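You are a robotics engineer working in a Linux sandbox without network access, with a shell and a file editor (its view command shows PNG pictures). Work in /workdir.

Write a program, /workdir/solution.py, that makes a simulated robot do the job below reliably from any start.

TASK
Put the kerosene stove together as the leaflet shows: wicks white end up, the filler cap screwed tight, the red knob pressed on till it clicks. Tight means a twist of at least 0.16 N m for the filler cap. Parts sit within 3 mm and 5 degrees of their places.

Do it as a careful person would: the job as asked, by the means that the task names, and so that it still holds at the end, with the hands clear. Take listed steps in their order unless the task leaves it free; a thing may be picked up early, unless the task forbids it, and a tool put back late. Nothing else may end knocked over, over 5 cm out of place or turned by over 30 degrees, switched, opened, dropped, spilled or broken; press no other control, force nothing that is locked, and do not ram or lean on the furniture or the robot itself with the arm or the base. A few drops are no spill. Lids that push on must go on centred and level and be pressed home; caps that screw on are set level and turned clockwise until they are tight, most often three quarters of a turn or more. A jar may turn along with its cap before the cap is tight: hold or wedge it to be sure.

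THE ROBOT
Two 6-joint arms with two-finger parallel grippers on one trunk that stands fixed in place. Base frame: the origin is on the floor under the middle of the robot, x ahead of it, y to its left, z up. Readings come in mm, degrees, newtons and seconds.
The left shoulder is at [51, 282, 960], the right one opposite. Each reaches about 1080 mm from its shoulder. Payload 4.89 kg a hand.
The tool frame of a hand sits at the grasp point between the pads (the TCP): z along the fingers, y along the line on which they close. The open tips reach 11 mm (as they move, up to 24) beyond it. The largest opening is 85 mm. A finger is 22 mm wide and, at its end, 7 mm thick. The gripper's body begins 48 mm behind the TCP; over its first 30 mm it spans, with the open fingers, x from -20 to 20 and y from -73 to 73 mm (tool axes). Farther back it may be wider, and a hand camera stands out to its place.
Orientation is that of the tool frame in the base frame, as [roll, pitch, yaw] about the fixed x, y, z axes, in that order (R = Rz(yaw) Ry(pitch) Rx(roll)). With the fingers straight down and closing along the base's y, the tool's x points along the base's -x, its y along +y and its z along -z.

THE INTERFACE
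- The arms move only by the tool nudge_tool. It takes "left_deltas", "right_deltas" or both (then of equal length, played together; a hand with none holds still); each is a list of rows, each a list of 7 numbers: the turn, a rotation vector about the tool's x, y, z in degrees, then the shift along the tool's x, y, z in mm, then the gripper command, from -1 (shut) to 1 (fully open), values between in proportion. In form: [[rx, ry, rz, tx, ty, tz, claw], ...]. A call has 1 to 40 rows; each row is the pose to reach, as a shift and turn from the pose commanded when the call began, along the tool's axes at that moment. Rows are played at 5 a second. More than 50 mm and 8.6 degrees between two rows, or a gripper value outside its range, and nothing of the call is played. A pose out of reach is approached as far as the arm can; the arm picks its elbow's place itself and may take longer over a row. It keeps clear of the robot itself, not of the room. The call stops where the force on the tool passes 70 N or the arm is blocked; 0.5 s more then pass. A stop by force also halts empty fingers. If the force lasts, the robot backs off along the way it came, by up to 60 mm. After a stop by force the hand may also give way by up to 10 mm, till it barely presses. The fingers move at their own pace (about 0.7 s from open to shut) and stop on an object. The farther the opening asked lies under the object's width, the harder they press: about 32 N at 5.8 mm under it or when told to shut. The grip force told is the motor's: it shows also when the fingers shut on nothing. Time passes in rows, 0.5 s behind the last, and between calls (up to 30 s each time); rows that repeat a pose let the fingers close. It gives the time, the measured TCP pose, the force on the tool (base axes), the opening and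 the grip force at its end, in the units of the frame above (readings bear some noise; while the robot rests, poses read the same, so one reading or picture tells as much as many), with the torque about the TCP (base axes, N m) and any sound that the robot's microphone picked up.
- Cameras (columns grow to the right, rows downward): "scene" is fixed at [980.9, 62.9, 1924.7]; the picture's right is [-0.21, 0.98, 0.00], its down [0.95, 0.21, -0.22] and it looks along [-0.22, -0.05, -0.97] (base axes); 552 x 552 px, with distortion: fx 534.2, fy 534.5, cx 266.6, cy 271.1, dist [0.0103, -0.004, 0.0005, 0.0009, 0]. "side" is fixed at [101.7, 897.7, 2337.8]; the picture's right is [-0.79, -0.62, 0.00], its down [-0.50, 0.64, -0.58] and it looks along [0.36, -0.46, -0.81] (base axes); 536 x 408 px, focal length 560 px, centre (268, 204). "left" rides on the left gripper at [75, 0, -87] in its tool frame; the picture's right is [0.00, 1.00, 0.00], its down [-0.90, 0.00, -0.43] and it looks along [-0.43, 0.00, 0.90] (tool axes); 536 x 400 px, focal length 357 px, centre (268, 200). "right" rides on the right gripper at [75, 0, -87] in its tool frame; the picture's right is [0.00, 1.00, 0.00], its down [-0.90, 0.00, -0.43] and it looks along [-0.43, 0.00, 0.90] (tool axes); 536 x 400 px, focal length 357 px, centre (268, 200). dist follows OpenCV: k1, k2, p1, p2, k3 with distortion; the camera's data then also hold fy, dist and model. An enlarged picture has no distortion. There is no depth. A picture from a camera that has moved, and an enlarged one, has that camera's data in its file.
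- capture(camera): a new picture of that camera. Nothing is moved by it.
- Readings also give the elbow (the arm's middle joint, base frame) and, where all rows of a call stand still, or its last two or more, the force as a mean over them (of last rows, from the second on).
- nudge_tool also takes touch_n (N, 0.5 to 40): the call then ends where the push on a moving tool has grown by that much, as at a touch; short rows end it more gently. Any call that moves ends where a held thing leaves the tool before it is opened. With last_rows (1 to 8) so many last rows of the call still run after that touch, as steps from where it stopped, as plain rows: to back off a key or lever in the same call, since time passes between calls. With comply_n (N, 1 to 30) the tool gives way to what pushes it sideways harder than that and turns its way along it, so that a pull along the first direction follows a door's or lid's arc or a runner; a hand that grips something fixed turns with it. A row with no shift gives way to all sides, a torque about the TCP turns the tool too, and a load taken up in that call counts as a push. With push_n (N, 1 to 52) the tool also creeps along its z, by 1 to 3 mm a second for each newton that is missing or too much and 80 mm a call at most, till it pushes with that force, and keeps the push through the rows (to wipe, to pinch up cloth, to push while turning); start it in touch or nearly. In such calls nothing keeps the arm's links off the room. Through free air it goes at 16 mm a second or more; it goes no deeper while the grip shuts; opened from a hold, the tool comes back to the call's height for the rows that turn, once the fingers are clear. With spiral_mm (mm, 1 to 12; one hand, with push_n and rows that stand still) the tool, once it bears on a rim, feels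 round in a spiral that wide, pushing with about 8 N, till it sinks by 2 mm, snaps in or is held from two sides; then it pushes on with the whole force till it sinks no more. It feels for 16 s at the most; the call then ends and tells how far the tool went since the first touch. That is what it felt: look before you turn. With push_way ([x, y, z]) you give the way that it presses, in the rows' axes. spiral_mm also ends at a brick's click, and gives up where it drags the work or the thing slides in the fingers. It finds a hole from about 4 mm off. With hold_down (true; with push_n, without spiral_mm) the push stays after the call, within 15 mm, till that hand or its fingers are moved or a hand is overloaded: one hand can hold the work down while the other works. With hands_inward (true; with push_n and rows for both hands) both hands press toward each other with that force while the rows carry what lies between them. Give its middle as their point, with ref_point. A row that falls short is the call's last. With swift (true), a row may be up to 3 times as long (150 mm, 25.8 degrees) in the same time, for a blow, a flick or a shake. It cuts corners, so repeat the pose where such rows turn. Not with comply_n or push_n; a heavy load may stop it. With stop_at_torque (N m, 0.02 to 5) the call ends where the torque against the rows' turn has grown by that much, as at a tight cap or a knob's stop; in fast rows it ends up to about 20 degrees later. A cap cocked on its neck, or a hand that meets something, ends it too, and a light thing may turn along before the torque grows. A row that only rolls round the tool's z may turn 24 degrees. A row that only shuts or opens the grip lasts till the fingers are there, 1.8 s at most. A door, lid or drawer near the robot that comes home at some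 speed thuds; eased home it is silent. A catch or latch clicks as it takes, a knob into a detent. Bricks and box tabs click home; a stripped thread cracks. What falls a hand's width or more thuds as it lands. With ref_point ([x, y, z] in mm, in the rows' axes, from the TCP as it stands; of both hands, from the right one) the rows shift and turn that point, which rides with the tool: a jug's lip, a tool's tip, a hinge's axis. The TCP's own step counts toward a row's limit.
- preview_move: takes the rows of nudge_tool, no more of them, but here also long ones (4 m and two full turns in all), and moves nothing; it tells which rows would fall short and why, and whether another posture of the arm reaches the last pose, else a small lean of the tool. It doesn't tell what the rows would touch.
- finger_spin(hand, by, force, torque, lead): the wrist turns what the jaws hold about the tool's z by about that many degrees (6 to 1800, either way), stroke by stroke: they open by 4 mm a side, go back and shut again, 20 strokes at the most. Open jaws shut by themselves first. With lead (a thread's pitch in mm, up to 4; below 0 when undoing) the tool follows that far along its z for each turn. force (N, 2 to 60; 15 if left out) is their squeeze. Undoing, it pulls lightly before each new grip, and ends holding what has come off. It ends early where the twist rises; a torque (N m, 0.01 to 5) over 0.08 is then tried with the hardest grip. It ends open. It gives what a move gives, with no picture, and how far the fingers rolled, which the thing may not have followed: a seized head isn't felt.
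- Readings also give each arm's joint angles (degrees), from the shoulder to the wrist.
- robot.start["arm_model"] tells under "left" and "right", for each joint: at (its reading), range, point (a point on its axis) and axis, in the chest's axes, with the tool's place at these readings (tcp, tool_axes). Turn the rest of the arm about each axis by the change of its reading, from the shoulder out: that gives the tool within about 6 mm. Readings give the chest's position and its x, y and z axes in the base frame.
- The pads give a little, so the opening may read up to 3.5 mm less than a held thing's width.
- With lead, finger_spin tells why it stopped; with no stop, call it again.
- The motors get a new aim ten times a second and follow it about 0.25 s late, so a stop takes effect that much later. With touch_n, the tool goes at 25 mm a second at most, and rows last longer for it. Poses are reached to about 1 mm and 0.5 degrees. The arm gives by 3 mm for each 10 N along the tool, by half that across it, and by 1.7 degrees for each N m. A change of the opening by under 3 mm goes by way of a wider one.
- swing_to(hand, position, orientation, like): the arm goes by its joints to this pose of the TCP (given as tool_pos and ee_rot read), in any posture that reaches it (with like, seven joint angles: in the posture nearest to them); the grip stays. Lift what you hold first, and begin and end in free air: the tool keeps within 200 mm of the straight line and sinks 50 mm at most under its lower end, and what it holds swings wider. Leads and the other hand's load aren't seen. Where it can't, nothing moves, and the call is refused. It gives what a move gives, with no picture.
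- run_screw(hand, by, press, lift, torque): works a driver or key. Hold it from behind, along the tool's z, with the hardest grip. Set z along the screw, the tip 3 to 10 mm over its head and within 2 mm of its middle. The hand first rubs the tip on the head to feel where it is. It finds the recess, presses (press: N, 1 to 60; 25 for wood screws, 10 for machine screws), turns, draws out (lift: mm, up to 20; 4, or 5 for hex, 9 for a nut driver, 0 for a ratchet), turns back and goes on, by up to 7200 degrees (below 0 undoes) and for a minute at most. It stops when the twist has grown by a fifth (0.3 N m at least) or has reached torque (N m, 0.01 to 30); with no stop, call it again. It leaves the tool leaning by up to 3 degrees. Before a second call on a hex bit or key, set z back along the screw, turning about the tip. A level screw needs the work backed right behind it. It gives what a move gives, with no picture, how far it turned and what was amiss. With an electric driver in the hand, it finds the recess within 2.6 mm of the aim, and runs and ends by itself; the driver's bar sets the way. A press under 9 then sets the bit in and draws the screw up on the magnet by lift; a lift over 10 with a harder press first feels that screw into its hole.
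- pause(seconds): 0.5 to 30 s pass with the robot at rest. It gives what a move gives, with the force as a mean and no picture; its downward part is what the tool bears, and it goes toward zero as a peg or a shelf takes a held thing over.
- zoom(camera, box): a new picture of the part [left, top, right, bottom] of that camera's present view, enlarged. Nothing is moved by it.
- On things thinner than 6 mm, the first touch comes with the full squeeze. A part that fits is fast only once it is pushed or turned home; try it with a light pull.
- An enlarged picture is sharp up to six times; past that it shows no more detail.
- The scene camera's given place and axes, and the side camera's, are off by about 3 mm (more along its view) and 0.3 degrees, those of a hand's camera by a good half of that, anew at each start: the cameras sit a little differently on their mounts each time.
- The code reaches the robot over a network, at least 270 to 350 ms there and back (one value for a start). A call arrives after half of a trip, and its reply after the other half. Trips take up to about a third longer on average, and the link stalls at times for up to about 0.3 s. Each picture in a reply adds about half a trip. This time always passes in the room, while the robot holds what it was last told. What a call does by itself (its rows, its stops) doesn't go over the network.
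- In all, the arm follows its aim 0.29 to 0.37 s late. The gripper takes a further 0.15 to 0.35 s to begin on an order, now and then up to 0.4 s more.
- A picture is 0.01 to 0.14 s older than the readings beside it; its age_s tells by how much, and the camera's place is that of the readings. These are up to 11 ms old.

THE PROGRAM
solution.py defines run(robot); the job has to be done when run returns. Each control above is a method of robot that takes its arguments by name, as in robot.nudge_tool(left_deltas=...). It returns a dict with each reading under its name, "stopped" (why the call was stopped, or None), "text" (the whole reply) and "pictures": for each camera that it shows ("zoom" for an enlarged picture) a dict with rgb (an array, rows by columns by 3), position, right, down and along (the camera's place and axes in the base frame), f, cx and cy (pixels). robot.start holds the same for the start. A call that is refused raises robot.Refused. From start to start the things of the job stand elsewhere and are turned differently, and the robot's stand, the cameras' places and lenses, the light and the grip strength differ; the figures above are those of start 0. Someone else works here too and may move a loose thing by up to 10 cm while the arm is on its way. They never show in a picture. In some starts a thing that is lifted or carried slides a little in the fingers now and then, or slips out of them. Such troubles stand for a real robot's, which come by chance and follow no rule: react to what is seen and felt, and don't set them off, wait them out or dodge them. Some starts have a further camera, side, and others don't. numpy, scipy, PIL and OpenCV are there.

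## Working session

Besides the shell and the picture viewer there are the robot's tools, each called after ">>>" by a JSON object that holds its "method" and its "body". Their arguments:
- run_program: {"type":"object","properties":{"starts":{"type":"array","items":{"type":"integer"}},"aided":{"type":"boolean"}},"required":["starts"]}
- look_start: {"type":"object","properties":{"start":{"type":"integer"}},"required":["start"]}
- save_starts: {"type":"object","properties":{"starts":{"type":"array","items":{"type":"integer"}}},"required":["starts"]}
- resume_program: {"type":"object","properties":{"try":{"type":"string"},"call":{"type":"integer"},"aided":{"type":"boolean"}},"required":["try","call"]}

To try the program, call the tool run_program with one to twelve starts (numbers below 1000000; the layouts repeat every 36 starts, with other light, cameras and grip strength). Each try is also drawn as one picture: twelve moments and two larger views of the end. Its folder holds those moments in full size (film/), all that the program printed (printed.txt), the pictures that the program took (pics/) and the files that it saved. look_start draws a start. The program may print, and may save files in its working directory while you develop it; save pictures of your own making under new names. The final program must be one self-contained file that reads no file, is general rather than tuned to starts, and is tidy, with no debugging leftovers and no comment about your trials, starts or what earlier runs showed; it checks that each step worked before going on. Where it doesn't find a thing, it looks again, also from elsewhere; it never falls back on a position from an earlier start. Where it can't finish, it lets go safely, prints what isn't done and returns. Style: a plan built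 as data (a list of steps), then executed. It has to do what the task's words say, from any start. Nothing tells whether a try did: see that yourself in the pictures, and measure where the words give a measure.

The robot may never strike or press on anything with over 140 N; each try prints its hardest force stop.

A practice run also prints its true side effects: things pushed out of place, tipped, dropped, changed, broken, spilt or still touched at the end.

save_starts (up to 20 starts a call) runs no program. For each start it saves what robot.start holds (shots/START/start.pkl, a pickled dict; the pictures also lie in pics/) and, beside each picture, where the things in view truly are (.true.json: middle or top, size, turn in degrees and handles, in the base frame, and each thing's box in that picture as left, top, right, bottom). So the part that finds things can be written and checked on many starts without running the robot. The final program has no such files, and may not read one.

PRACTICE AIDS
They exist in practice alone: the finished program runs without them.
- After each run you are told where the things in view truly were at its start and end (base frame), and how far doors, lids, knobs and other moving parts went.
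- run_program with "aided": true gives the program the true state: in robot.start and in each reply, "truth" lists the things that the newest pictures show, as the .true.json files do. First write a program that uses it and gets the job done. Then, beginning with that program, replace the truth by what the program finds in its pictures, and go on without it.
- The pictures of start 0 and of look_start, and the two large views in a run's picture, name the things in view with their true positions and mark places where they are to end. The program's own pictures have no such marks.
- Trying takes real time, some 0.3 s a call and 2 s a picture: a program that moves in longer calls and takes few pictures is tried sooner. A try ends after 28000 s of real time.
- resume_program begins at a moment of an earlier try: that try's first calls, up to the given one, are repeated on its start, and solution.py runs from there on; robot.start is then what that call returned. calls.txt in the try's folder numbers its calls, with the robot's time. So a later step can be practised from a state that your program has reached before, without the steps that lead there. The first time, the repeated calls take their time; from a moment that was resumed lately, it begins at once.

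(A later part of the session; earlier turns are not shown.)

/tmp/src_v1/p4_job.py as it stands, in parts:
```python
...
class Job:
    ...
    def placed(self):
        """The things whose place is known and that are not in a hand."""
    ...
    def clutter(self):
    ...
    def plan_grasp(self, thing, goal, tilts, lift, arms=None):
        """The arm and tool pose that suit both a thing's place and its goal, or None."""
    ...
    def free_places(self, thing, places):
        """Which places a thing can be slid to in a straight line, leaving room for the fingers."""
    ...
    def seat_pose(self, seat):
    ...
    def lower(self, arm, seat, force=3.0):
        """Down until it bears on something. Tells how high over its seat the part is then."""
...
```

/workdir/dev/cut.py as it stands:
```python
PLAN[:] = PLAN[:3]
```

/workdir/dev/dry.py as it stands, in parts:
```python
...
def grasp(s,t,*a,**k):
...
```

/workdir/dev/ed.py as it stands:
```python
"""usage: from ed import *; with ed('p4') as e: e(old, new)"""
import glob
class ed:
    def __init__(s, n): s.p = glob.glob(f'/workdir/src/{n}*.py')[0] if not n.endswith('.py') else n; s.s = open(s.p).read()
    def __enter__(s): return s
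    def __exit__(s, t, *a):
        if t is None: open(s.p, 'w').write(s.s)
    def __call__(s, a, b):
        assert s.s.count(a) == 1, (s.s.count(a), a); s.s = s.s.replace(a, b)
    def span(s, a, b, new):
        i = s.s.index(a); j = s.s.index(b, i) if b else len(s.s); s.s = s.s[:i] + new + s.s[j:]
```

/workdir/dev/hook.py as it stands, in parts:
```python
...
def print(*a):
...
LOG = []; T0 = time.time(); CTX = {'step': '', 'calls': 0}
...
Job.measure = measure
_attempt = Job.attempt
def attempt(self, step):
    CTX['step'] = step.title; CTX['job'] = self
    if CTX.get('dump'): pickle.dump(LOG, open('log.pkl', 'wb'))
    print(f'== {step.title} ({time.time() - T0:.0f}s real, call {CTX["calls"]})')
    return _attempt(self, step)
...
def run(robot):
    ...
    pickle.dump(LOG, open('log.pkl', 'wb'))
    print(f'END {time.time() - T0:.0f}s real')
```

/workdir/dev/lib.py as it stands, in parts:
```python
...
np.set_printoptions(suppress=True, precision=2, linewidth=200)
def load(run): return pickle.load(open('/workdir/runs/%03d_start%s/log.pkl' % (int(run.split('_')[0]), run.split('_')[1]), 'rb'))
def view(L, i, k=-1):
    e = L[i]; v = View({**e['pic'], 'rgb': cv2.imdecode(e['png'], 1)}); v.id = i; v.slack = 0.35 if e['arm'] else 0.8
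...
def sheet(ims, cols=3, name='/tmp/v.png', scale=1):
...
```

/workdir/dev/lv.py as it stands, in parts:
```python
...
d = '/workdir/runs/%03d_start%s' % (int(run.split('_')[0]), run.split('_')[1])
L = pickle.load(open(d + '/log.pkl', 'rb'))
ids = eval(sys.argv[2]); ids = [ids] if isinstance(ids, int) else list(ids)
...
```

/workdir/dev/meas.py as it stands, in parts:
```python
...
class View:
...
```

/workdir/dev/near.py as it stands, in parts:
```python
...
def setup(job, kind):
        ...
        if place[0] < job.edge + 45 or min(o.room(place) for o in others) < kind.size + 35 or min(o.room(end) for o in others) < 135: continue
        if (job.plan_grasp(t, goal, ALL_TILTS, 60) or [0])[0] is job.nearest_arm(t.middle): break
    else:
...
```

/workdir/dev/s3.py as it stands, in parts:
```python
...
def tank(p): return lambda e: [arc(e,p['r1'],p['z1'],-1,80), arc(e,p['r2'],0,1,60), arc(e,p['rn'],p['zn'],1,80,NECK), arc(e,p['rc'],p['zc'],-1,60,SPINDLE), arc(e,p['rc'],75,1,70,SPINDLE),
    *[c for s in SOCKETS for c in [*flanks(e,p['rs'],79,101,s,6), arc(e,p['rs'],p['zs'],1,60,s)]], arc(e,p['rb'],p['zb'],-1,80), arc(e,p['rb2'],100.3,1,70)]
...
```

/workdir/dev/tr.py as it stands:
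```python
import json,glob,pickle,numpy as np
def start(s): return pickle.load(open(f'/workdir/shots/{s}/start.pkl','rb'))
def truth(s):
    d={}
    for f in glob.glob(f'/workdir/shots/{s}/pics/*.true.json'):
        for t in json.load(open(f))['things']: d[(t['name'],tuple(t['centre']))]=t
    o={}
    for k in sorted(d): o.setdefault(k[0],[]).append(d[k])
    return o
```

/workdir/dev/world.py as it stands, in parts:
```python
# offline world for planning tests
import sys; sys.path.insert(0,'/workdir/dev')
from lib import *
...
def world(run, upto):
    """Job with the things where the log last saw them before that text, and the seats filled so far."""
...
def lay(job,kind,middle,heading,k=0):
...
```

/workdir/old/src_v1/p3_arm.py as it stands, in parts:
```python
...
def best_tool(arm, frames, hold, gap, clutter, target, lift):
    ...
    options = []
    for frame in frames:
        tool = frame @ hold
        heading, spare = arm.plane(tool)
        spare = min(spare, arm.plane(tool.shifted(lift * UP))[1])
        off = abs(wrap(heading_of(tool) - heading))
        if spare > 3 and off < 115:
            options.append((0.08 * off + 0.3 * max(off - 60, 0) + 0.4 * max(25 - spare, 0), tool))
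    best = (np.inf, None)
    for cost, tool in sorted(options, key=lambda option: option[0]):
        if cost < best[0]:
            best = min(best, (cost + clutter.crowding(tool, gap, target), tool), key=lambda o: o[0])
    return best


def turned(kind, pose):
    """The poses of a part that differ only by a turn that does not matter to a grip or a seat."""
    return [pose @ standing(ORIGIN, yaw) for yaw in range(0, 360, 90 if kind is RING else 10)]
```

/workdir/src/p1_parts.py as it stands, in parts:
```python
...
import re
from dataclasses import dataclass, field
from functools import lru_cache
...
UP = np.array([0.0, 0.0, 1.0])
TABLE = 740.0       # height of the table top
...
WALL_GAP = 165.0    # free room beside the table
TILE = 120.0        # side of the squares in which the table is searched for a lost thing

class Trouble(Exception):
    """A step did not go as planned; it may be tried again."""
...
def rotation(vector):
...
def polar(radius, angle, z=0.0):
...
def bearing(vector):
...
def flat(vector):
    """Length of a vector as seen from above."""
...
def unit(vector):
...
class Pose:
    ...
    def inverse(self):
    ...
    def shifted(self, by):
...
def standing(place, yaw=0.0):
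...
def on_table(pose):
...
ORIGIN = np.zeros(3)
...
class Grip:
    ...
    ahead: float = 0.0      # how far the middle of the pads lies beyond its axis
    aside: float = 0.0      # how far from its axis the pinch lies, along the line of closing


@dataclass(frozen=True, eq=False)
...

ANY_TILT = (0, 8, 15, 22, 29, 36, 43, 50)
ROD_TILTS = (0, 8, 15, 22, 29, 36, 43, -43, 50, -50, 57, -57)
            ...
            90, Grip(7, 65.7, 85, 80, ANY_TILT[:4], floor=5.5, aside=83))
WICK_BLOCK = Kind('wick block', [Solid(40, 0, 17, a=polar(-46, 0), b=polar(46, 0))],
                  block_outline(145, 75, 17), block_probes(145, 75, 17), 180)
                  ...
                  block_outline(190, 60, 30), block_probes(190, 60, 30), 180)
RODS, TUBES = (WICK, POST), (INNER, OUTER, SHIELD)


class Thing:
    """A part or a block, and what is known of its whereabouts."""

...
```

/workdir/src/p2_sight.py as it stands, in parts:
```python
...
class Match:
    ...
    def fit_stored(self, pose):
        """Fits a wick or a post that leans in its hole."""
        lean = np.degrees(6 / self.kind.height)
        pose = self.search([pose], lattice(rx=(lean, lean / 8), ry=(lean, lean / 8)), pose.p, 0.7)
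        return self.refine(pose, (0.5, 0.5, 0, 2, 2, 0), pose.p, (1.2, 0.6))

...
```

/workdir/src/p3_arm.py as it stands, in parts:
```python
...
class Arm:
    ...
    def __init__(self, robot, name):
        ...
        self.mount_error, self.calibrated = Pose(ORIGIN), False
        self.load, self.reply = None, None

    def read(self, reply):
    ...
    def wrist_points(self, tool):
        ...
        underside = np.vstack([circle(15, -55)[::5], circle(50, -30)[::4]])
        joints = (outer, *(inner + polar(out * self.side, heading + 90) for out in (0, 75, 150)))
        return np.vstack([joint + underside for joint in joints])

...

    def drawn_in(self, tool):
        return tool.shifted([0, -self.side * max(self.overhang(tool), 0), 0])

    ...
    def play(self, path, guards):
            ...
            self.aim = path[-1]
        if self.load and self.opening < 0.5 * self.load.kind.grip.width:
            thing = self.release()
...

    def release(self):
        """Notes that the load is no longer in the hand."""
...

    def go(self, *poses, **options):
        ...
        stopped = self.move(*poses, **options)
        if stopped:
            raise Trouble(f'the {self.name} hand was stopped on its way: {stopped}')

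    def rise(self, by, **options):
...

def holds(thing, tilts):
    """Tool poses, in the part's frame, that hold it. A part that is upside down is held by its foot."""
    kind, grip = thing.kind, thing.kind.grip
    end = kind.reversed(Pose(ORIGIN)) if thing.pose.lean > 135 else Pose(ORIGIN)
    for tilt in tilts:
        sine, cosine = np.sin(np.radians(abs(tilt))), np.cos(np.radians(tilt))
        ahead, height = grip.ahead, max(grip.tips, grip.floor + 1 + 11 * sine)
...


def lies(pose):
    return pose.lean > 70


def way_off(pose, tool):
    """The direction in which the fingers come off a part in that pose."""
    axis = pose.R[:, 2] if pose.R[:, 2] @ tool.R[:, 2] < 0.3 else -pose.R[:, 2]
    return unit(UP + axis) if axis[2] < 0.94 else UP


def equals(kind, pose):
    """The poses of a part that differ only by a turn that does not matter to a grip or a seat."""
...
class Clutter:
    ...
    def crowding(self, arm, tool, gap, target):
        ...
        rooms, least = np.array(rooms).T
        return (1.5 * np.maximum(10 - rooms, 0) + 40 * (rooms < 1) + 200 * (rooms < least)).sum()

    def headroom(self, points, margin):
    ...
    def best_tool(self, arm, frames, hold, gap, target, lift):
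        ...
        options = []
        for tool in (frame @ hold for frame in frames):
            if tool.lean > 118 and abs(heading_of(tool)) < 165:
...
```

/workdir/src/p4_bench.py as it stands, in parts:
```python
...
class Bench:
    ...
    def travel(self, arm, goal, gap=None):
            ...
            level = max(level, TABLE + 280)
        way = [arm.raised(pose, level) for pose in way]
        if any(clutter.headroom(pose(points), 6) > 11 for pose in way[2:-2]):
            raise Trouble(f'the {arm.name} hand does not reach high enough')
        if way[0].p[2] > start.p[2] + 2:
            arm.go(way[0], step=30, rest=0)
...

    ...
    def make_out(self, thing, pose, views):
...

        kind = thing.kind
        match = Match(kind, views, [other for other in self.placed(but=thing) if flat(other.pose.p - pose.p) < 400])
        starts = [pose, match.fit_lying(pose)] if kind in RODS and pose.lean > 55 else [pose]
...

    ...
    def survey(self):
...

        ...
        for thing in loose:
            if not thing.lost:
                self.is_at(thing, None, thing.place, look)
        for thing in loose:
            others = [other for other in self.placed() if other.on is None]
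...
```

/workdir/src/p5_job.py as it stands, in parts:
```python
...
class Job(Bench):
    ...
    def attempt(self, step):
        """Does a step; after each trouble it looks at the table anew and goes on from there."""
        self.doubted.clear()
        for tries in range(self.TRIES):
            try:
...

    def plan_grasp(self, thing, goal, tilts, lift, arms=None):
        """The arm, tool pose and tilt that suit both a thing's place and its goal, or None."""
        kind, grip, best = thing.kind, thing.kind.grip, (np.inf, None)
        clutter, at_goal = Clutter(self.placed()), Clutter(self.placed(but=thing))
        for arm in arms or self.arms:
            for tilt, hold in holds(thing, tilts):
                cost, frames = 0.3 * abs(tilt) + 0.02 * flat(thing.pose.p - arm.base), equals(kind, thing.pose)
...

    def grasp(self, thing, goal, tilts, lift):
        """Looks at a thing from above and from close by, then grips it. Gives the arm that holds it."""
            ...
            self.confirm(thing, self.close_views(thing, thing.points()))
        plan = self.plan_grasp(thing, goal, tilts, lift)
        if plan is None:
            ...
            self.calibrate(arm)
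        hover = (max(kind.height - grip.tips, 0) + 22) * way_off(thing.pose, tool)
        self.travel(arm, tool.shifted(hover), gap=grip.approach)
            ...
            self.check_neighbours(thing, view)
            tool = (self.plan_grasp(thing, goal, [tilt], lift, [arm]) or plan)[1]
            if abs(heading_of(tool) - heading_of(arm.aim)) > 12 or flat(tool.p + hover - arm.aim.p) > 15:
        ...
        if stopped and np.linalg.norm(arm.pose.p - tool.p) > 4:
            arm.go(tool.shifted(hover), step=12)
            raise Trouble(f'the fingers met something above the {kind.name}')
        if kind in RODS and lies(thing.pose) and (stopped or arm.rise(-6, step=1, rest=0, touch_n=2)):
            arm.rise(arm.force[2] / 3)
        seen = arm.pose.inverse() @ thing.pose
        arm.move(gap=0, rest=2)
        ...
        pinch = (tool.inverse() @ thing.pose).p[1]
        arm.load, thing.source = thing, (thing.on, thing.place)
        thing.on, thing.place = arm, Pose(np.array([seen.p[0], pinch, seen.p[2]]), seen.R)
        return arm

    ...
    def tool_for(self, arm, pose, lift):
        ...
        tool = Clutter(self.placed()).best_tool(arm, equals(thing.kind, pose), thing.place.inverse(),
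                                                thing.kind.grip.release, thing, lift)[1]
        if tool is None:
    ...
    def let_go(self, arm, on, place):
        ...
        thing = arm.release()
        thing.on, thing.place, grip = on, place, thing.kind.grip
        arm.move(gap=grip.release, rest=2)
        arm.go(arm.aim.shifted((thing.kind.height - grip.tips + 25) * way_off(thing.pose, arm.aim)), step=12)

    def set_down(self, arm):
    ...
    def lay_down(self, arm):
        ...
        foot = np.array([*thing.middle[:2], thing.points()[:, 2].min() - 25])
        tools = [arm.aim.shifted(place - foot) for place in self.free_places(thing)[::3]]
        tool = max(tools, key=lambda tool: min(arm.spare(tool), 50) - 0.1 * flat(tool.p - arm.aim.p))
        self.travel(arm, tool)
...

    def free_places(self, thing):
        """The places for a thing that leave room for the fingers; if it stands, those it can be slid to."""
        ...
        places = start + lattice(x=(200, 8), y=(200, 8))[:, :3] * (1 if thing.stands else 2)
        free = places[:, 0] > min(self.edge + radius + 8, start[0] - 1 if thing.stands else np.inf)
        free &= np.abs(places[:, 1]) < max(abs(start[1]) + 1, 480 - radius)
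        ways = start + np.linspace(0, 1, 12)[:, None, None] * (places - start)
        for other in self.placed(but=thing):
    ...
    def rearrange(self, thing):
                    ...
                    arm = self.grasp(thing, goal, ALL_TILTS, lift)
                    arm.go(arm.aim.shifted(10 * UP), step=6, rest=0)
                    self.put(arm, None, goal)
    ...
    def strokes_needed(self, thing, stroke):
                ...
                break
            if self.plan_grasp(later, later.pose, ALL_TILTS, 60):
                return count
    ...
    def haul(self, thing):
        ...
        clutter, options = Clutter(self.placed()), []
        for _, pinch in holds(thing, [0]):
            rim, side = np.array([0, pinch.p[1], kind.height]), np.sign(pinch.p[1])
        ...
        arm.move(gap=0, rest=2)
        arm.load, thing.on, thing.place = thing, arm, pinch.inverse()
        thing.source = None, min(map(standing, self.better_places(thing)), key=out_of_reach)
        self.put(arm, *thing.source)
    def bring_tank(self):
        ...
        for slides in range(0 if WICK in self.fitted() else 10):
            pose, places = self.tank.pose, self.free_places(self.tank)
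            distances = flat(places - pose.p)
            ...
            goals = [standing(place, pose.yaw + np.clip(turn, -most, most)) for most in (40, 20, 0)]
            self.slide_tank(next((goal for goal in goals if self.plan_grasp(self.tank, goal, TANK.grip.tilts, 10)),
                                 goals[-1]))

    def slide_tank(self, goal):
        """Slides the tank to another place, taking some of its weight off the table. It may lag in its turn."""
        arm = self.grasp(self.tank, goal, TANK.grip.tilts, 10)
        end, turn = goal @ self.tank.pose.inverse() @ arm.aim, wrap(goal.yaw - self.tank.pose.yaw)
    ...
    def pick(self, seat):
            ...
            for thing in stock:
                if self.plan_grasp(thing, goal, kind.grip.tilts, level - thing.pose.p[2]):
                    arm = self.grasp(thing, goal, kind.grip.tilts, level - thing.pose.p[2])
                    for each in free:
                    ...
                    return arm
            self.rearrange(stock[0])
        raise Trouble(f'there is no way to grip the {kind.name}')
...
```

```bash
cd /workdir && cat > /tmp/e1.py <<'EOF'
import sys; sys.path.insert(0,'/workdir/dev')
from ed import *
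with ed('p1') as e:
    e("from dataclasses import dataclass, field", "from dataclasses import dataclass, field, replace")
    e("""    aside: float = 0.0      # how far from its axis the pinch lies, along the line of closing
""", """    aside: float = 0.0      # how far from its axis the pinch lies, along the line of closing
    endwise: bool = False   # whether the fingers close on its two ends
""")
    e("""ANY_TILT = (0, 8,""", '''def block_kind(name, length, width, height, core):
    """A wooden block: a rounded core, and its four corners."""
    corners = [Solid(9, 0, height, a=np.array([u * (length / 2 - 7), v * (width / 2 - 7), 0]))
               for u, v in product((1, -1), repeat=2)]
    return Kind(name, [core, *corners], block_outline(length, width, height),
                block_probes(length, width, height), 180)


ANY_TILT = (0, 8,''')
    e.span("WICK_BLOCK = Kind(", "RODS, TUBES =", """WICK_BLOCK = block_kind('wick block', 145, 75, 17, Solid(40, 0, 17, a=polar(-46, 0), b=polar(46, 0)))
POST_BLOCK = block_kind('post block', 190, 60, 30, Solid(32, 0, 30, a=polar(-74, 0), b=polar(74, 0)))
""")
    e("""RODS, TUBES = (WICK, POST), (INNER, OUTER, SHIELD)
""", """RODS, TUBES = (WICK, POST), (INNER, OUTER, SHIELD)
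# Further grips for a lying rod, which serve only to take it to a better place.
SPARE_GRIPS = {WICK: [Grip(21, 41, 56, 54, (0, 6, -6), endwise=True)],
               POST: [replace(POST.grip, tips=tips, tilts=(90, -90)) for tips in (73, 27)]}
""")
with ed('p2') as e:
    e.span('        """Fits a wick or a post that leans in its hole."""', "        return self.refine(pose, (0.5, 0.5, 0, 2, 2, 0)",
'''        """Fits a wick or a post that leans in its hole. Several pictures also tell where the hole is."""
        lean, off = np.degrees(6 / self.kind.height), (4 * (len(self.views) > 1), 1)
        pose = self.search([pose], lattice(x=off, y=off, rx=(lean, lean / 8), ry=(lean, lean / 8)), pose.p, 0.7)
''')
with ed('p3') as e:
    e("""        self.load, self.reply = None, None
""", """        self.load, self.grip, self.reply = None, None, None
        self.balked = []        # tool poses that the empty hand was kept from reaching
""")
    e("for out in (0, 75, 150))", "for out in (0, 90, 175))")
    e('''    def drawn_in(self, tool):''', '''    def balks_near(self, tool):
        """How often the hand was stopped on its way to much the same tool pose."""
        return sum(flat(tool.p - pose.p) < 50 and np.trace(tool.R.T @ pose.R) > 2.85 for pose in self.balked)

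    def drawn_in(self, tool):''')
    e("self.opening < 0.5 * self.load.kind.grip.width:", "self.opening < 0.5 * self.grip.width:")
    e('''    def release(self):''', '''    def take(self, thing, place, grip):
        """Notes that a thing is now in the hand, at that place."""
        self.load, self.grip, thing.source = thing, grip, (thing.on, thing.place)
        thing.on, thing.place = self, place

    def release(self):''')
    e("""        if stopped:
            raise Trouble(f'the {self.name} hand was stopped""", """        if stopped:
            self.balked += [] if self.load else poses[-1:]
            raise Trouble(f'the {self.name} hand was stopped""")
    e.span("def holds(thing, tilts):", "    end = kind.reversed", '''def end_holds(kind, grip):
    """Tool poses, in the frame of a lying rod, that hold it by its ends with the pads off the table."""
    for tilt, offset, side in product(grip.tilts, (0, 6, -6), (90, -90)):
        axes = rotation([0, 90, 0]) @ tool_axes(side, tilt)
        depth = 0.8 * kind.radius + offset * axes[0, 0] - 11 * abs(axes[0, 0])
        yield tilt, Pose(kind.middle + axes @ [offset, 0, depth - tip_reach(grip.width)], axes)


def side_holds(thing, grip):
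    """Tool poses, in the part's frame, that hold it. A part that is upside down is held by its foot."""
    kind = thing.kind
''')
    e("def end_holds(kind, grip):", "def end_holds(thing, grip):")
    e("depth = 0.8 * kind.radius + offset", "depth = 0.8 * thing.kind.radius + offset")
    e("Pose(kind.middle + axes @", "Pose(thing.kind.middle + axes @")
    e("    for tilt in tilts:\n        sine", "    for tilt in grip.tilts:\n        sine")
    e('''def lies(pose):
    return pose.lean > 70


def way_off(pose, tool):''', '''def lies(pose):
    return pose.lean > 70


def spare_grips(thing):
    """All grips by which a part may be taken to a better place."""
    more = SPARE_GRIPS.get(thing.kind, []) if lies(thing.pose) else []
    return [replace(thing.kind.grip, tilts=ALL_TILTS), *more]


def way_off(kind, pose, tool):''')
    e("    return unit(UP + axis) if axis[2] < 0.94 else UP", "    return UP if axis[2] > 0.94 or (kind in RODS and lies(pose)) else unit(UP + axis)")
    e("""        return (1.5 * np.maximum(10 - rooms, 0) + 40 * (rooms < 1) + 200 * (rooms < least)).sum()
""", """        costs = 1.5 * np.maximum(10 - rooms, 0) + 40 * (rooms < 1) + 200 * (rooms < least)
        return costs.sum() + 10 * max(TABLE - 3 - pads[:, 2].min(), 0)
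""")
    e.span("        for tool in (frame @ hold for frame in frames):", None, '''        for frame in frames:
            tool = frame @ hold
            if tool.lean > 118 and abs(heading_of(tool)) < 165:
                spare = min(arm.spare(tool.shifted(by)) for by in (ORIGIN, lift * UP, -40 * tool.R[:, 2]))
                twist = arm.twist(tool)
                if spare > 3 and twist < 150:
                    cost = 0.08 * twist + 0.3 * max(twist - 60, 0) + 0.4 * max(25 - spare, 0)
                    cost += 300 * max(abs(tool.R[2, 1]) - 0.09, 0) + 60 * arm.balks_near(tool)
                    options.append((cost, tool, way_off(target.kind, frame, tool)))
        best = (np.inf, None)
        for cost, tool, way in sorted(options, key=lambda option: option[0]):
            if cost < best[0]:
                stations = [tool] if way is UP else [tool, tool.shifted(45 * way)]
                cost += max(self.crowding(arm, station, gap, target) for station in stations)
                best = min(best, (cost, tool), key=lambda option: option[0])
        return best
''')
with ed('p4') as e:
    e.span("        way = [arm.raised(pose, level) for pose in way]", "        if way[0].p[2] > start.p[2] + 2:", '''        # A stretched arm gets higher if its way bends towards the shoulder.
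        bend = np.outer(np.sin(np.linspace(0, np.pi, count)), unit((arm.base - goal.p) * [1, 1, 0]))
        ways = ([arm.raised(pose.shifted(by * each), level) for pose, each in zip(way, bend)] for by in (0, 30, 80))
        way = next((way for way in ways if all(clutter.headroom(pose(points), 6) <= 11 for pose in way[2:-2])), None)
        if way is None:
            raise Trouble(f'the {arm.name} hand does not reach high enough')
''')
with ed('p5') as e:
    e("""        self.doubted.clear()
""", """        for notes in (self.doubted, *(arm.balked for arm in self.arms)):
            notes.clear()
""")
    e("def plan_grasp(self, thing, goal, tilts, lift, arms=None):", "def plan_grasp(self, thing, goal, grip, lift, arms=None):")
    e("        kind, grip, best = thing.kind, thing.kind.grip, (np.inf, None)\n", "        kind, holds, best = thing.kind, end_holds if grip.endwise else side_holds, (np.inf, None)\n")
    e("in holds(thing, tilts):", "in holds(thing, grip):")
    e("def grasp(self, thing, goal, tilts, lift):", "def grasp(self, thing, goal, grip, lift):")
    e("""        kind, grip = thing.kind, thing.kind.grip
        if thing.astray:""", """        kind = thing.kind
        if thing.astray:""")
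    e("plan = self.plan_grasp(thing, goal, tilts, lift)", "plan = self.plan_grasp(thing, goal, grip, lift)")
    e("way_off(thing.pose, tool)", "way_off(kind, thing.pose, tool)")
    e("self.plan_grasp(thing, goal, [tilt], lift, [arm])", "self.plan_grasp(thing, goal, replace(grip, tilts=(tilt,)), lift, [arm])")
    e("""> 4:
            arm.go(tool.shifted(hover), step=12)""", """> 4:
            arm.balked.append(tool)
            arm.go(tool.shifted(hover), step=12)""")
    e("            arm.rise(arm.force[2] / 3)\n", "            arm.rise(arm.force[2] / 3 + tip_reach(grip.width) - tip_reach(grip.approach))\n")
    e("""        arm.load, thing.source = thing, (thing.on, thing.place)
        thing.on, thing.place = arm, Pose(np.array([seen.p[0], pinch, seen.p[2]]), seen.R)
""", """        arm.take(thing, Pose(np.array([seen.p[0], pinch, seen.p[2]]), seen.R), grip)
""")
    e("thing.kind.grip.release, thing, lift)[1]", "arm.grip.release, thing, lift)[1]")
    e("""        thing.on, thing.place, grip = on, place, thing.kind.grip
        arm.move(gap=grip.release, rest=2)
        arm.go(arm.aim.shifted((thing.kind.height - grip.tips + 25) * way_off(thing.pose, arm.aim)), step=12)
""", """        thing.on, thing.place, kind = on, place, thing.kind
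        arm.move(gap=arm.grip.release, rest=2)
        arm.go(arm.aim.shifted((kind.height - arm.grip.tips + 25) * way_off(kind, thing.pose, arm.aim)), step=12)
""")
    e.span("        kind = thing.kind\n        for place in self.better_places(thing):", "                    arm.go(arm.aim.shifted(10 * UP), step=6, rest=0)", """        kind, lift = thing.kind, 10 if thing.stands else 60
        for place in self.better_places(thing):
            goals = [standing(place, thing.pose.yaw)] if kind not in RODS or thing.stands else []
            if not thing.stands and not kind.symmetry:
                goals += [kind.lying(place, heading) for heading in (150, -150, 120, -120, 90, -90)]
            for goal, grip in product(goals, spare_grips(thing)):
                if self.plan_grasp(thing, goal, grip, lift):
                    arm = self.grasp(thing, goal, grip, lift)
""")
    e("            if self.plan_grasp(later, later.pose, ALL_TILTS, 60):", "            if any(self.plan_grasp(later, later.pose, grip, 60) for grip in spare_grips(later)):")
    e("for _, pinch in holds(thing, [0]):", "for _, pinch in side_holds(thing, replace(kind.grip, tilts=(0,))):")
    e("        arm.load, thing.on, thing.place = thing, arm, pinch.inverse()\n", "        arm.take(thing, pinch.inverse(), kind.grip)\n")
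    e("""            self.slide_tank(next((goal for goal in goals if self.plan_grasp(self.tank, goal, TANK.grip.tilts, 10)),
                                 goals[-1]))""", """            self.slide_tank(next((goal for goal in goals if self.plan_grasp(self.tank, goal, TANK.grip, 10)),
                                 goals[-1]))""")
    e("self.grasp(self.tank, goal, TANK.grip.tilts, 10)", "self.grasp(self.tank, goal, TANK.grip, 10)")
    e("self.plan_grasp(thing, goal, kind.grip.tilts, level", "self.plan_grasp(thing, goal, kind.grip, level")
    e("self.grasp(thing, goal, kind.grip.tilts, level", "self.grasp(thing, goal, kind.grip, level")
with ed('/workdir/dev/hook.py') as e:
    e("    if CTX.get('dump'): pickle.dump(LOG, open('log.pkl', 'wb'))", "    if CTX.get('dump'): _dump()")
    e("    pickle.dump(LOG, open('log.pkl', 'wb'))\n    print(f'END", "    _dump()\n    print(f'END")
    e("_attempt = Job.attempt\n", "def _dump():\n    for k in range(max(CTX.get('dumped', 0) - 50, 0) // 50 * 50, len(LOG), 50): pickle.dump(LOG[k:k + 50], open(f'log{k // 50:03d}.pkl', 'wb'))\n    CTX['dumped'] = len(LOG)\n_attempt = Job.attempt\n")
with ed('/workdir/dev/lib.py') as e:
    e.span("def load(run):", "def view(", "def load(run): return [e for f in sorted(glob.glob('/workdir/runs/%03d_start%s/log*.pkl' % (int(run.split('_')[0]), run.split('_')[1]))) for e in pickle.load(open(f, 'rb'))]\n")
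with ed('/workdir/dev/lv.py') as e:
    e("L = pickle.load(open(d + '/log.pkl', 'rb'))", "L = [e for f in sorted(glob.glob(d + '/log*.pkl')) for e in pickle.load(open(f, 'rb'))]")
EOF
python /tmp/e1.py && sed -i 's/goal, ALL_TILTS, 60/goal, spare_grips(t)[0], 60/g' dev/near.py && grep -n 'tilts\|TILTS' dev/flip.py dev/haul.py dev/cut.py; awk 'length>118{print FILENAME": "FNR}' src/*; df -h /workdir | tail -1
cat > dev/t_w.py <<'EOF'
from world import *
import time
def show(job,t,seat):
    goal=job.seat_pose(seat); level=goal.p[2]+max(job.hover_heights(seat)[0],50)
    t0=time.time(); p=job.plan_grasp(t,goal,t.kind.grip,level-t.pose.p[2])
    def d(p,g): return p and f'{p[0].name} head {heading_of(p[1]):.0f} lean {180-p[1].lean:.0f} tilt {p[2]} crowd {Clutter(job.placed()).crowding(p[0],p[1],g.approach,t):.0f} over {p[0].overhang(p[1]):.0f}'
    print('  direct',d(p,t.kind.grip))
    place=job.better_places(t)[0]
    for g in spare_grips(t):
        for h in (150,-150,120,-120,90,-90):
            q=job.plan_grasp(t,t.kind.lying(place,h),g,60)
            if q: break
        print('  spare',g.tips,g.endwise,h,d(q,g))
    print('  place',place,f'{time.time()-t0:.0f}s')
    return p
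if __name__=='__main__':
  for run,txt,kind,mid,head in [('43_3','post 1: the left hand was stopped',POST,(756,183,746),-71),('43_6','hand was stopped',POST,(807,227,746),-58),('43_9','stopped on its way',INNER,(628,-380,768),-105),
    ('43_12','met something',WICK,(638,-156,744),-98),('43_12','no way to get at',WICK,(745,-156,744),-103),('43_18','high enough',WICK,(776,-214,744),164)]:
    T=open('/workdir/runs/043_start%s/log.txt'%run.split('_')[1]).read()
    if txt not in T: txt='hand was stopped'
    job,seat=world(run,txt); t=lay(job,kind,mid,head); print(run,seat.kind.name); show(job,t,seat)
EOF
cd dev; python t_w.py
```

```text
/dev/vda        252G  2.4G   79G   3% /
43_3 post
  direct None
  spare 119 False -150 left head -71 lean 0 tilt 90 crowd 1 over -319
  spare 73 False -150 left head 109 lean 0 tilt -90 crowd 0 over -279
  spare 27 False -90 None
  place [972.23 156.02 740.  ] 2s
43_6 post
  direct None
  spare 119 False 150 left head 122 lean 0 tilt -90 crowd 0 over -276
  spare 73 False -120 left head -58 lean 0 tilt 90 crowd 0 over -241
  spare 27 False -90 left head -58 lean 0 tilt 90 crowd 0 over -206
  place [976.32 160.91 740.  ] 1s
43_9 inner chimney
  direct None
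  spare 55 False 150 right head 75 lean 15 tilt -75 crowd 0 over -54
  place [ 669.71 -375.78  740.  ] 1s
43_12 wick
  direct None
  spare 28 False -90 None
  spare 21 True 150 left head -8 lean 0 tilt 0 crowd 4 over -605
  place [640.92 -71.2  740.  ] 4s
43_12 wick
  direct None
  spare 28 False -90 None
  spare 21 True -90 None
  place [ 781.72 -151.54  740.  ] 10s
43_18 wick
  direct None
  spare 28 False -90 None
  spare 21 True 150 right head 74 lean 0 tilt 0 crowd 0 over -257
  place [ 876.19 -219.79  740.  ] 4s
```

```bash
cd /workdir/dev && cat > /tmp/t.py <<'EOF'
import sys; sys.path.insert(0,'/workdir/dev')
from t_w import *
import json
for s in range(20):
    T=json.load(open(f'/workdir/shots/{s}/pics/000_scene.true.json'))
    T=T if isinstance(T,list) else T.get('things',T)
    for t in T:
        if 'leaf' in t['name'].lower(): print(s,{k:v for k,v in t.items() if k not in('name','box')}) if s<1 else print(s,t.get('centre'),t.get('yaw',t.get('turn')),end='; ')
print()
for run,txt,kind,mid,head in [('43_12','no way to get at',WICK,(745,-156,744),-103),('43_18','high enough',WICK,(776,-214,744),164)]:
    job,seat=world(run,txt); t=lay(job,kind,mid,head)
    for o in job.placed(but=t):
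        r=o.room(t.points()).min()
        if r<70: print(run,o.kind.name,o.pose.p,round(o.pose.yaw),r.round(1))
    g=spare_grips(t)[1]; C=Clutter(job.placed())
    for arm in job.arms:
        print([ (tilt,round(min(C.best_tool(arm,equals(kind,t.pose)[::18],h,g.approach,t,60)[0],9999))) for tilt,h in end_holds(t,g)])
        print([ (tilt,round(min(C.best_tool(arm,equals(kind,t.pose)[::18],h,22,t,60)[0],9999))) for tilt,h in side_holds(t,spare_grips(t)[0])])
EOF
python /tmp/t.py
```

```text
43_12 tank [803.6  26.2 740. ] -177 46.1
43_12 wick block [ 704.3 -190.4  740. ] 102 -5.5
[(0, 9999), (0, 290), (0, 9999), (0, 295), (0, 9999), (0, 285), (6, 9999), (6, 290), (6, 9999), (6, 298), (6, 9999), (6, 282), (-6, 9999), (-6, 9999), (-6, 9999), (-6, 302), (-6, 9999), (-6, 9999)]
[(0, 9999), (15, 9999), (-15, 9999), (22, 9999), (-22, 9999), (29, 9999), (-29, 9999), (36, 9999), (-36, 9999), (43, 9999), (-43, 9999), (50, 9999), (-50, 9999), (57, 9999), (-57, 9999), (75, 9999), (-75, 9999), (90, 296), (-90, 310)]
[(0, 9999), (0, 290), (0, 9999), (0, 296), (0, 9999), (0, 283), (6, 9999), (6, 290), (6, 9999), (6, 298), (6, 9999), (6, 283), (-6, 9999), (-6, 289), (-6, 9999), (-6, 294), (-6, 9999), (-6, 282)]
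[(0, 9999), (15, 9999), (-15, 9999), (22, 9999), (-22, 9999), (29, 577), (-29, 947), (36, 564), (-36, 863), (43, 307), (-43, 300), (50, 303), (-50, 295), (57, 304), (-57, 295), (75, 307), (-75, 293), (90, 311), (-90, 292)]
43_18 wick block [ 753.5 -307.1  740. ] 82 9.7
[(0, 9999), (0, 9999), (0, 9999), (0, 9999), (0, 9999), (0, 9999), (6, 9999), (6, 9999), (6, 9999), (6, 9999), (6, 9999), (6, 9999), (-6, 9999), (-6, 9999), (-6, 9999), (-6, 9999), (-6, 9999), (-6, 9999)]
[(0, 9999), (15, 9999), (-15, 9999), (22, 9999), (-22, 9999), (29, 9999), (-29, 667), (36, 9999), (-36, 590), (43, 9999), (-43, 284), (50, 9999), (-50, 279), (57, 9999), (-57, 276), (75, 9999), (-75, 272), (90, 9999), (-90, 9999)]
[(0, 18), (0, 34), (0, 35), (0, 25), (0, 8), (0, 51), (6, 23), (6, 35), (6, 79), (6, 25), (6, 9), (6, 52), (-6, 17), (-6, 38), (-6, 34), (-6, 24), (-6, 7), (-6, 94)]
[(0, 9999), (15, 9999), (-15, 9999), (22, 9999), (-22, 9999), (29, 9999), (-29, 668), (36, 9999), (-36, 591), (43, 9999), (-43, 284), (50, 9999), (-50, 280), (57, 9999), (-57, 276), (75, 9999), (-75, 273), (90, 9999), (-90, 274)]
```

```bash
cd /workdir/dev && cat > /tmp/t.py <<'EOF'
import sys; sys.path.insert(0,'/workdir/dev')
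from lib import *
ims=[]
for s in range(0,20):
    S=pickle.load(open(f'/workdir/shots/{s}/start.pkl','rb'))
    v=View(S['pictures']['scene']); e=Survey(v).edge
    xs,ys=np.arange(e+720,e-30,-6.),np.arange(800,-800,-6.)
    g=np.stack(np.meshgrid(xs,ys,740.,indexing='ij'),-1)[:,:,0]
    px=v.project(g).astype('f4')
    im=cv2.remap(v.rgb,px[...,0],px[...,1],cv2.INTER_LINEAR)
    im[int((720-450)/6),::3]=(255,0,0)
    cv2.putText(im,f'{s} {e}',(180,14),0,.45,(255,255,0),1)
    ims.append(im)
sheet(ims,4)
EOF
python /tmp/t.py
```

```text
(no output)
```

View /tmp/v.png

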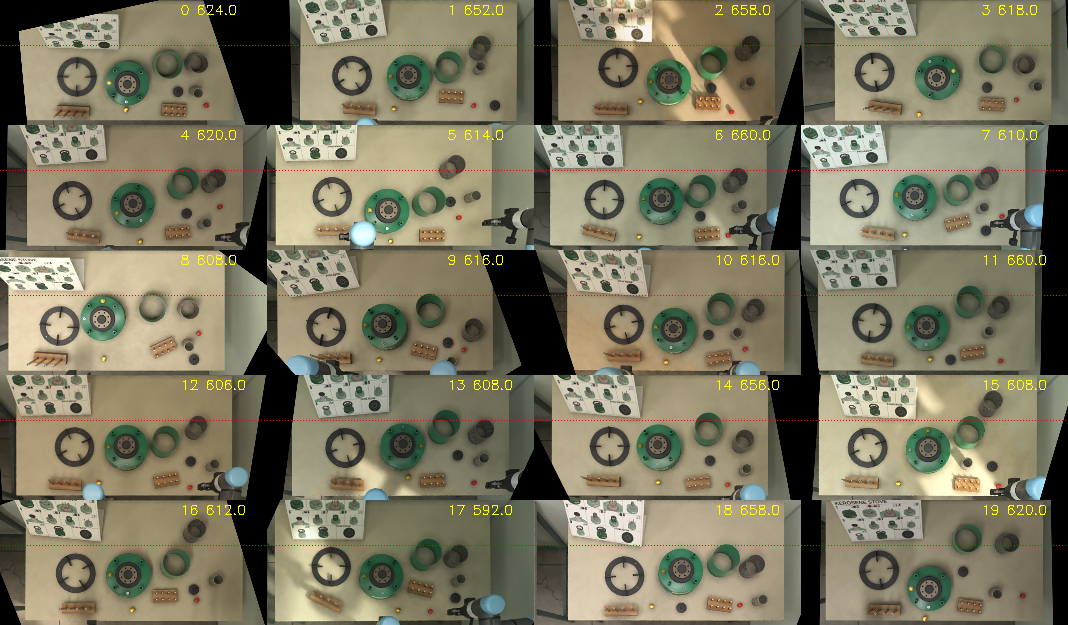

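```bash
cd /workdir && cat > /tmp/e2.py <<'EOF'
import sys; sys.path.insert(0,'/workdir/dev')
from ed import *
with ed('p1') as e:
    e("""TILE = 120.0 """, """WORK_DEPTH = 420.0  # how far from the table's near edge things may be put; the leaflet stands behind
TILE = 120.0 """)
with ed('p3') as e:
    e("product(grip.tilts, (0, 6, -6), (90, -90))", "product(grip.tilts, (0, 5, -5, 8, -8), (90, -90))")
with ed('p4') as e:
    e("""            if not thing.lost:
                self.is_at(thing, None, thing.place, look)
""", """            before = Thing(thing.kind, thing.place)
            seen = not thing.lost and self.is_at(thing, None, thing.place, look)
            if seen and flat(thing.points() - before.points()).max() < 4:
                # So small a shift is within what this camera may be off by.
                thing.place = before.place
""")
with ed('p5') as e:
    e.span("        free = places[:, 0] > min(self.edge", "        ways = start +", """        low, high = np.array([[self.edge + 8, -480], [self.edge + WORK_DEPTH, 480]]) + [[radius], [-radius]]
        if thing.stands:
            low, high = np.minimum(low, start[:2] - 1), np.maximum(high, start[:2] + 1)
        free = np.all((places[:, :2] > low) & (places[:, :2] < high), 1)
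""")
EOF
python /tmp/e2.py; cd dev; python t_w.py 2>&1 | tail -22;  (timeout 560 python dry.py "range(0,10)" > /tmp/dry_a1.txt 2>&1 & timeout 560 python dry.py "range(10,20)" > /tmp/dry_b1.txt 2>&1; wait); diff <(cat /tmp/dry_a0.txt /tmp/dry_b0.txt | sed 's/ [0-9]*s$//') <(cat /tmp/dry_a1.txt /tmp/dry_b1.txt | sed 's/ [0-9]*s$//') | cut -c1-330
```

```text
43_3 post
  direct None
Traceback (most recent call last):
  File "/workdir/dev/t_w.py", line 21, in <module>
    job,seat=world(run,txt); t=lay(job,kind,mid,head); print(run,seat.kind.name); show(job,t,seat)
                                                                                  ~~~~^^^^^^^^^^^^
  File "/workdir/dev/t_w.py", line 8, in show
    place=job.better_places(t)[0]
          ~~~~~~~~~~~~~~~~~^^^
  File "<string>", line 1736, in better_places
  File "<string>", line 1731, in free_places
lib.Trouble: there is no free place for the post
2c2
< 1 tank:r8/20>30[892.   6.] tank:l15/-20>-20[868. -50.] red k:r0/-10>20 fille:l0/-20>-60 tank:r8/20>20[804. -18.] inner:r8/-10>20 flame:r0/-20>20 outer:r29/-20>20!20 heat :r0/-30>10 post:l8/-13>-30 post:l29/-3>-20 post:l8/-3>-20 post:l0/7>-20 pan s:l0/30>10 | rows 1982 calls 250 pics 64 spare 5
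---
> 1 tank:r8/20>30[892.   6.] tank:l15/-20>-20[868. -50.] red k:r0/-10>20 fille:l0/-20>-60 tank:r8/20>20[804. -18.] inner:r8/-10>20 flame:r8/-40>20 outer:r29/-20>20!20 heat :r0/-30>10 post:l8/-13>-30 post:l29/-3>-20 post:l8/-3>-20 post:l0/7>-20 pan s:l0/30>10 | rows 1982 calls 250 pics 64 spare 5
4,5c4,5
< 3 tank:r8/14>14[808. -10.] red k:r15/-20>24 fille:r0/10>-46 inner:r0/-20>24 flame:r0/0>24 outer:r8/-10>24!13 heat :r8/-20>14 post:l0/-6>-16 post:l0/-6>-16 post:l8/4>-26 post:l22/4>-26 pan s:l0/9>24 | rows 1856 calls 229 pics 58 spare 5
< 4 tank:l8/-20>-20[807.  12.] red k:r0/-20>20 fille:l0/-10>-40 inner:r0/-10>20 flame:r8/0>20 outer:r15/-10>20!18 heat :r8/-20>20 post:l8/-6>-30 post:l22/-6>-20 post:l0/4>-10 post:l0/4>-20 pan s:l0/24>30 | rows 1852 calls 232 pics 59 spare 6
---
> 3 tank:r8/14>14[808. -10.] red k:r15/-20>24 fille:r0/10>-46 inner:r8/-40>24 flame:r0/0>24 outer:r8/-10>24!13 heat :r8/-20>14 post:l0/-6>-16 post:l0/-6>-16 post:l8/4>-26 post:l22/4>-26 pan s:l0/9>24 | rows 1856 calls 229 pics 58 spare 5
> 4 tank:l8/-20>-20[807.  12.] red k:r8/-30>20 fille:l0/-10>-40 inner:r0/-10>20 flame:r8/0>20 outer:r15/-10>20!18 heat :r8/-20>20 post:l8/-6>-30 post:l22/-6>-20 post:l0/4>-10 post:l0/4>-20 pan s:l0/24>30 | rows 1851 calls 232 pics 59 spare 6
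9c9
< 8 tank:l8/-10>30[800.  53.] red k:r0/-10>30 fille:l0/-20>20 inner:r8/0>20 flame:r8/-10>20 outer:r15/0>20!18 heat :r22/0>20 post:l0/14>-20 post:l8/14>-20 post:l15/24>-20 post:l0/24>-10 pan s:l0/-3>-50 | rows 2021 calls 241 pics 59 spare 5
---
> 8 tank:l8/-10>30[800.  53.] red k:r0/-10>30 fille:l0/-20>20 inner:r8/0>20 flame:r8/-10>20 outer:r15/0>20!18 heat :r22/0>20 post:l0/14>-20 post:l8/14>-20 post:l15/24>-20 post:l8/24>-10 pan s:l0/-3>-50 | rows 2021 calls 241 pics 59 spare 5
20c20
< 19 red k:r0/-20>27 fille:l0/-20>-73 inner:r8/0>27 flame:r8/10>27 outer:r29/-20>17!20 heat :r50/0>0 heat :r8/0>17 post:l0/-10>-23 post:l22/-0>-23 post:l8/-0>-13 post:l0/10>-13 pan s:l0/9>-3 | rows 1903 calls 239 pics 59 spare 6
---
> 19 red k:r8/-40>27 fille:l0/-20>-73 inner:r8/0>27 flame:r8/10>27 outer:r29/-20>17!20 heat :r50/0>0 heat :r8/0>17 post:l0/-10>-23 post:l22/-0>-23 post:l8/-0>-13 post:l0/10>-13 pan s:l0/9>-3 | rows 1904 calls 239 pics 59 spare 6
```

```bash
cd /workdir && cat > /tmp/e3.py <<'EOF'
import sys; sys.path.insert(0,'/workdir/dev')
from ed import *
with ed('p5') as e:
    e('''    def grasp(self, thing, goal, grip, lift):''', '''    def could_grasp(self, thing, pose, goal, grips, level):
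        """Whether a thing could be gripped and lifted to that level if it were in that pose."""
        now, (thing.on, thing.place) = (thing.on, thing.place), (None, pose)
        able = any(self.plan_grasp(thing, goal, grip, level - pose.p[2]) for grip in grips)
        thing.on, thing.place = now
        return able

    def grasp(self, thing, goal, grip, lift):''')
    e("""for place in self.free_places(thing)[::3]]
""", """for place in self.free_places(thing, thing.pose)[0][::3]]
""")
    e.span("    def free_places(self, thing):", "                    arm.go(arm.aim.shifted(10 * UP), step=6, rest=0)", '''    def free_places(self, thing, pose):
        """The places for a thing that is turned as in that pose, and the room that it has at each.

        If it stands, these are places to which it can be slid.
        """
        kind, start = thing.kind, on_table(thing.pose).p
        places = start + lattice(x=(200, 8), y=(200, 8))[:, :3] * (1 if thing.stands else 2.5)
        spots = places + (pose(line(ORIGIN, 2 * kind.middle, 5)) - pose(kind.middle))[:, None]
        low, high = np.add([[self.edge + 15, -480], [self.edge + WORK_DEPTH, 480]], [[kind.radius], [-kind.radius]])
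        if thing.stands:
            low, high = np.minimum(low, start[:2] - 1), np.maximum(high, start[:2] + 1)
        free = np.all((spots[..., :2] > low) & (spots[..., :2] < high), (0, 2))
        ways = start + np.linspace(0, 1, 12)[:, None, None] * (places - start)
        rooms = [spots[..., 0].min(0) - self.edge - kind.radius]
        for other in (other for other in self.placed(but=thing) if other.on is None):
            rooms.append(other.room(spots).min(0) - kind.radius)
            if thing.stands:
                now = other.room(start) - kind.radius - 1
                free &= (rooms[-1] > min(32, now)) & (other.room(ways) - kind.radius > min(12, now)).all(0)
            else:
                free &= rooms[-1] > 20
        if not free.any():
            raise Trouble(f'there is no free place for the {kind.name}')
        return places[free], np.min(rooms, 0)[free]

    def better_places(self, thing, pose):
        """A few free places for a part that are roomy and easy to reach, the best first."""
        (places, room), base = self.free_places(thing, pose), self.nearest_arm(thing.pose.p).base
        cost = np.maximum(flat(places - base), 880) + 0.3 * flat(places - thing.pose.p) - np.minimum(room, 70)
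        return places[np.argsort(cost)[:200:40]]

    def rearrange(self, thing, suits):
        """Takes a part that is too far, too crowded or lies too awkwardly for its grip to a pose that suits."""
        kind, lift = thing.kind, 10 if thing.stands else 60
        postures = [standing(ORIGIN, thing.pose.yaw)] if kind not in RODS or thing.stands else []
        if not thing.stands and not kind.symmetry:
            postures += [kind.lying(ORIGIN, heading) for heading in (150, -150, 180, 120, -120, 90, -90)]
        goals = (posture.shifted(place) for posture in postures for place in self.better_places(thing, posture))
        for goal in goals if thing.stands else filter(suits, goals):
            for grip in spare_grips(thing):
                if self.plan_grasp(thing, goal, grip, lift):
                    arm = self.grasp(thing, goal, grip, lift)
''')
    e("            if any(self.plan_grasp(later, later.pose, grip, 60) for grip in spare_grips(later)):", "            if self.could_grasp(thing, later.pose, later.pose, spare_grips(thing), later.pose.p[2] + 60):")
    e("min(map(standing, self.better_places(thing)), key=out_of_reach)", "min(map(standing, self.better_places(thing, Pose(ORIGIN))), key=out_of_reach)")
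    e("pose, places = self.tank.pose, self.free_places(self.tank)", "pose, (places, _) = self.tank.pose, self.free_places(self.tank, self.tank.pose)")
    e("            self.rearrange(stock[0])", "            self.rearrange(stock[0], lambda pose: self.could_grasp(stock[0], pose, goal, [kind.grip], level))")
EOF
python /tmp/e3.py; awk 'length>118{print FILENAME": "FNR}' src/*; cd dev; cat > t_w.py <<'EOF'
from world import *
import time
class Done(Exception): pass
def show(job,t,seat):
    def d(p,g): return p and f'{p[0].name} head {heading_of(p[1]):.0f} lean {180-p[1].lean:.0f} tilt {p[2]} crowd {Clutter(job.placed()).crowding(p[0],p[1],g.approach,t):.0f} over {p[0].overhang(p[1]):.0f}'
    def grasp(thing,goal,g,lift): raise Done(f'{"direct" if g is t.kind.grip else "spare"} tips {g.tips} {d(job.plan_grasp(thing,goal,g,lift),g)} -> {goal(t.kind.middle).round()} to {bearing(goal.R[:,2]):.0f} lean {goal.lean:.0f}')
    def travel(arm,tool,gap=None): raise Done(f'drag {arm.name} {tool.p.round()}')
    job.grasp,job.travel=grasp,travel
    for o in job.things:
        if o.kind is t.kind and o is not t and not o.seat: o.seat='x'
    t0=time.time()
    try: job.pick(seat)
    except (Done,Trouble) as e: return f'{e} {time.time()-t0:.0f}s'
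if __name__=='__main__':
  for run,txt,kind,mid,head in [('43_3','post 1: the left hand was stopped',POST,(756,183,746),-71),('43_6','hand was stopped',POST,(807,227,746),-58),('43_9','stopped on its way',INNER,(628,-380,768),-105),
    ('43_12','met something',WICK,(638,-156,744),-98),('43_12','no way to get at',WICK,(745,-156,744),-103),('43_12','no way to get at',WICK,(747.5,-156,744),-103),('43_18','high enough',WICK,(776,-214,744),164)]:
    T=open('/workdir/runs/043_start%s/log.txt'%run.split('_')[1]).read()
    if txt not in T: txt='hand was stopped'
    job,seat=world(run,txt); t=lay(job,kind,mid,head); print(run,seat.kind.name,show(job,t,seat))
EOF
python t_w.py
```

```text
43_3 post spare tips 73 left head 109 lean 0 tilt -90 crowd 0 over -279 -> [832. 192. 746.] to 150 lean 90 1s
43_6 post spare tips 119 left head 122 lean 0 tilt -90 crowd 0 over -276 -> [848. 209. 746.] to 150 lean 90 1s
43_9 inner chimney spare tips 55 right head -105 lean 38 tilt 57 crowd 0 over -27 -> [ 698. -364.  778.] to 0 lean 0 2s
43_12 wick spare tips 21 left head -8 lean 0 tilt 0 crowd 1 over -604 -> [661. -75. 744.] to 150 lean 90 5s
43_12 wick there is no way to get at the wick 52s
43_12 wick there is no way to get at the wick 43s
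43_18 wick spare tips 21 right head 74 lean 0 tilt 0 crowd 0 over -259 -> [ 816. -180.  744.] to 150 lean 90 2s
```

```bash
cd /workdir/dev && cat > /tmp/t.py <<'EOF'
import sys; sys.path.insert(0,'/workdir/dev')
from t_w import *
job,seat=world('43_12','no way to get at'); kind=WICK; t=lay(job,kind,(747.5,-156,744),-103)
b=job.things[3]; print(b.pose.inverse()(t.pose(line(ORIGIN,42*UP,3))), seat.place)
g=spare_grips(t)[1]; C=Clutter(job.placed())
arm=job.arms[1]
print([ (tilt,round(min(C.best_tool(arm,equals(kind,t.pose)[::18],h,g.approach,t,60)[0],9999))) for tilt,h in end_holds(t,g)][1::2])
goal=job.seat_pose(seat)
for h in (150,-150,180,120,-120,90,-90):
    P=kind.lying(ORIGIN,h); print(h,[(p[:2].round().tolist(),job.could_grasp(t,P.shifted(p),goal,[kind.grip],goal.p[2]+50)) for p in job.better_places(t,P)[:2]])
EOF
python /tmp/t.py; grep -n 'found wick' ../runs/043_start12/log.txt | head -20
```

```text
[[ 43.29 -58.59   4.  ]
 [ 24.32 -49.58   4.  ]
 [  5.35 -40.57   4.  ]] [ 36.03 -14.92  85.  ]
[(0, 287), (0, 294), (0, 283), (0, 296), (0, 279), (6, 287), (6, 295), (6, 283), (6, 297), (6, 280), (-6, 287), (-6, 289), (-6, 280), (-6, 294), (-6, 276)]
150 [([792.0, -136.0], False), ([692.0, -416.0], True)]
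-150 [([792.0, -156.0], True), ([872.0, -416.0], True)]
180 [([792.0, -136.0], False), ([652.0, -336.0], True)]
120 [([772.0, -136.0], False), ([712.0, -396.0], True)]
-120 [([792.0, -156.0], True), ([732.0, -396.0], False)]
90 [([792.0, -176.0], False), ([732.0, -376.0], True)]
-90 [([792.0, -176.0], True), ([732.0, -376.0], False)]
391:found wick on None [ 638 -156  743] lean 87 to -98 
742:found wick on None [ 744 -157  744] lean 88 to -103 
```

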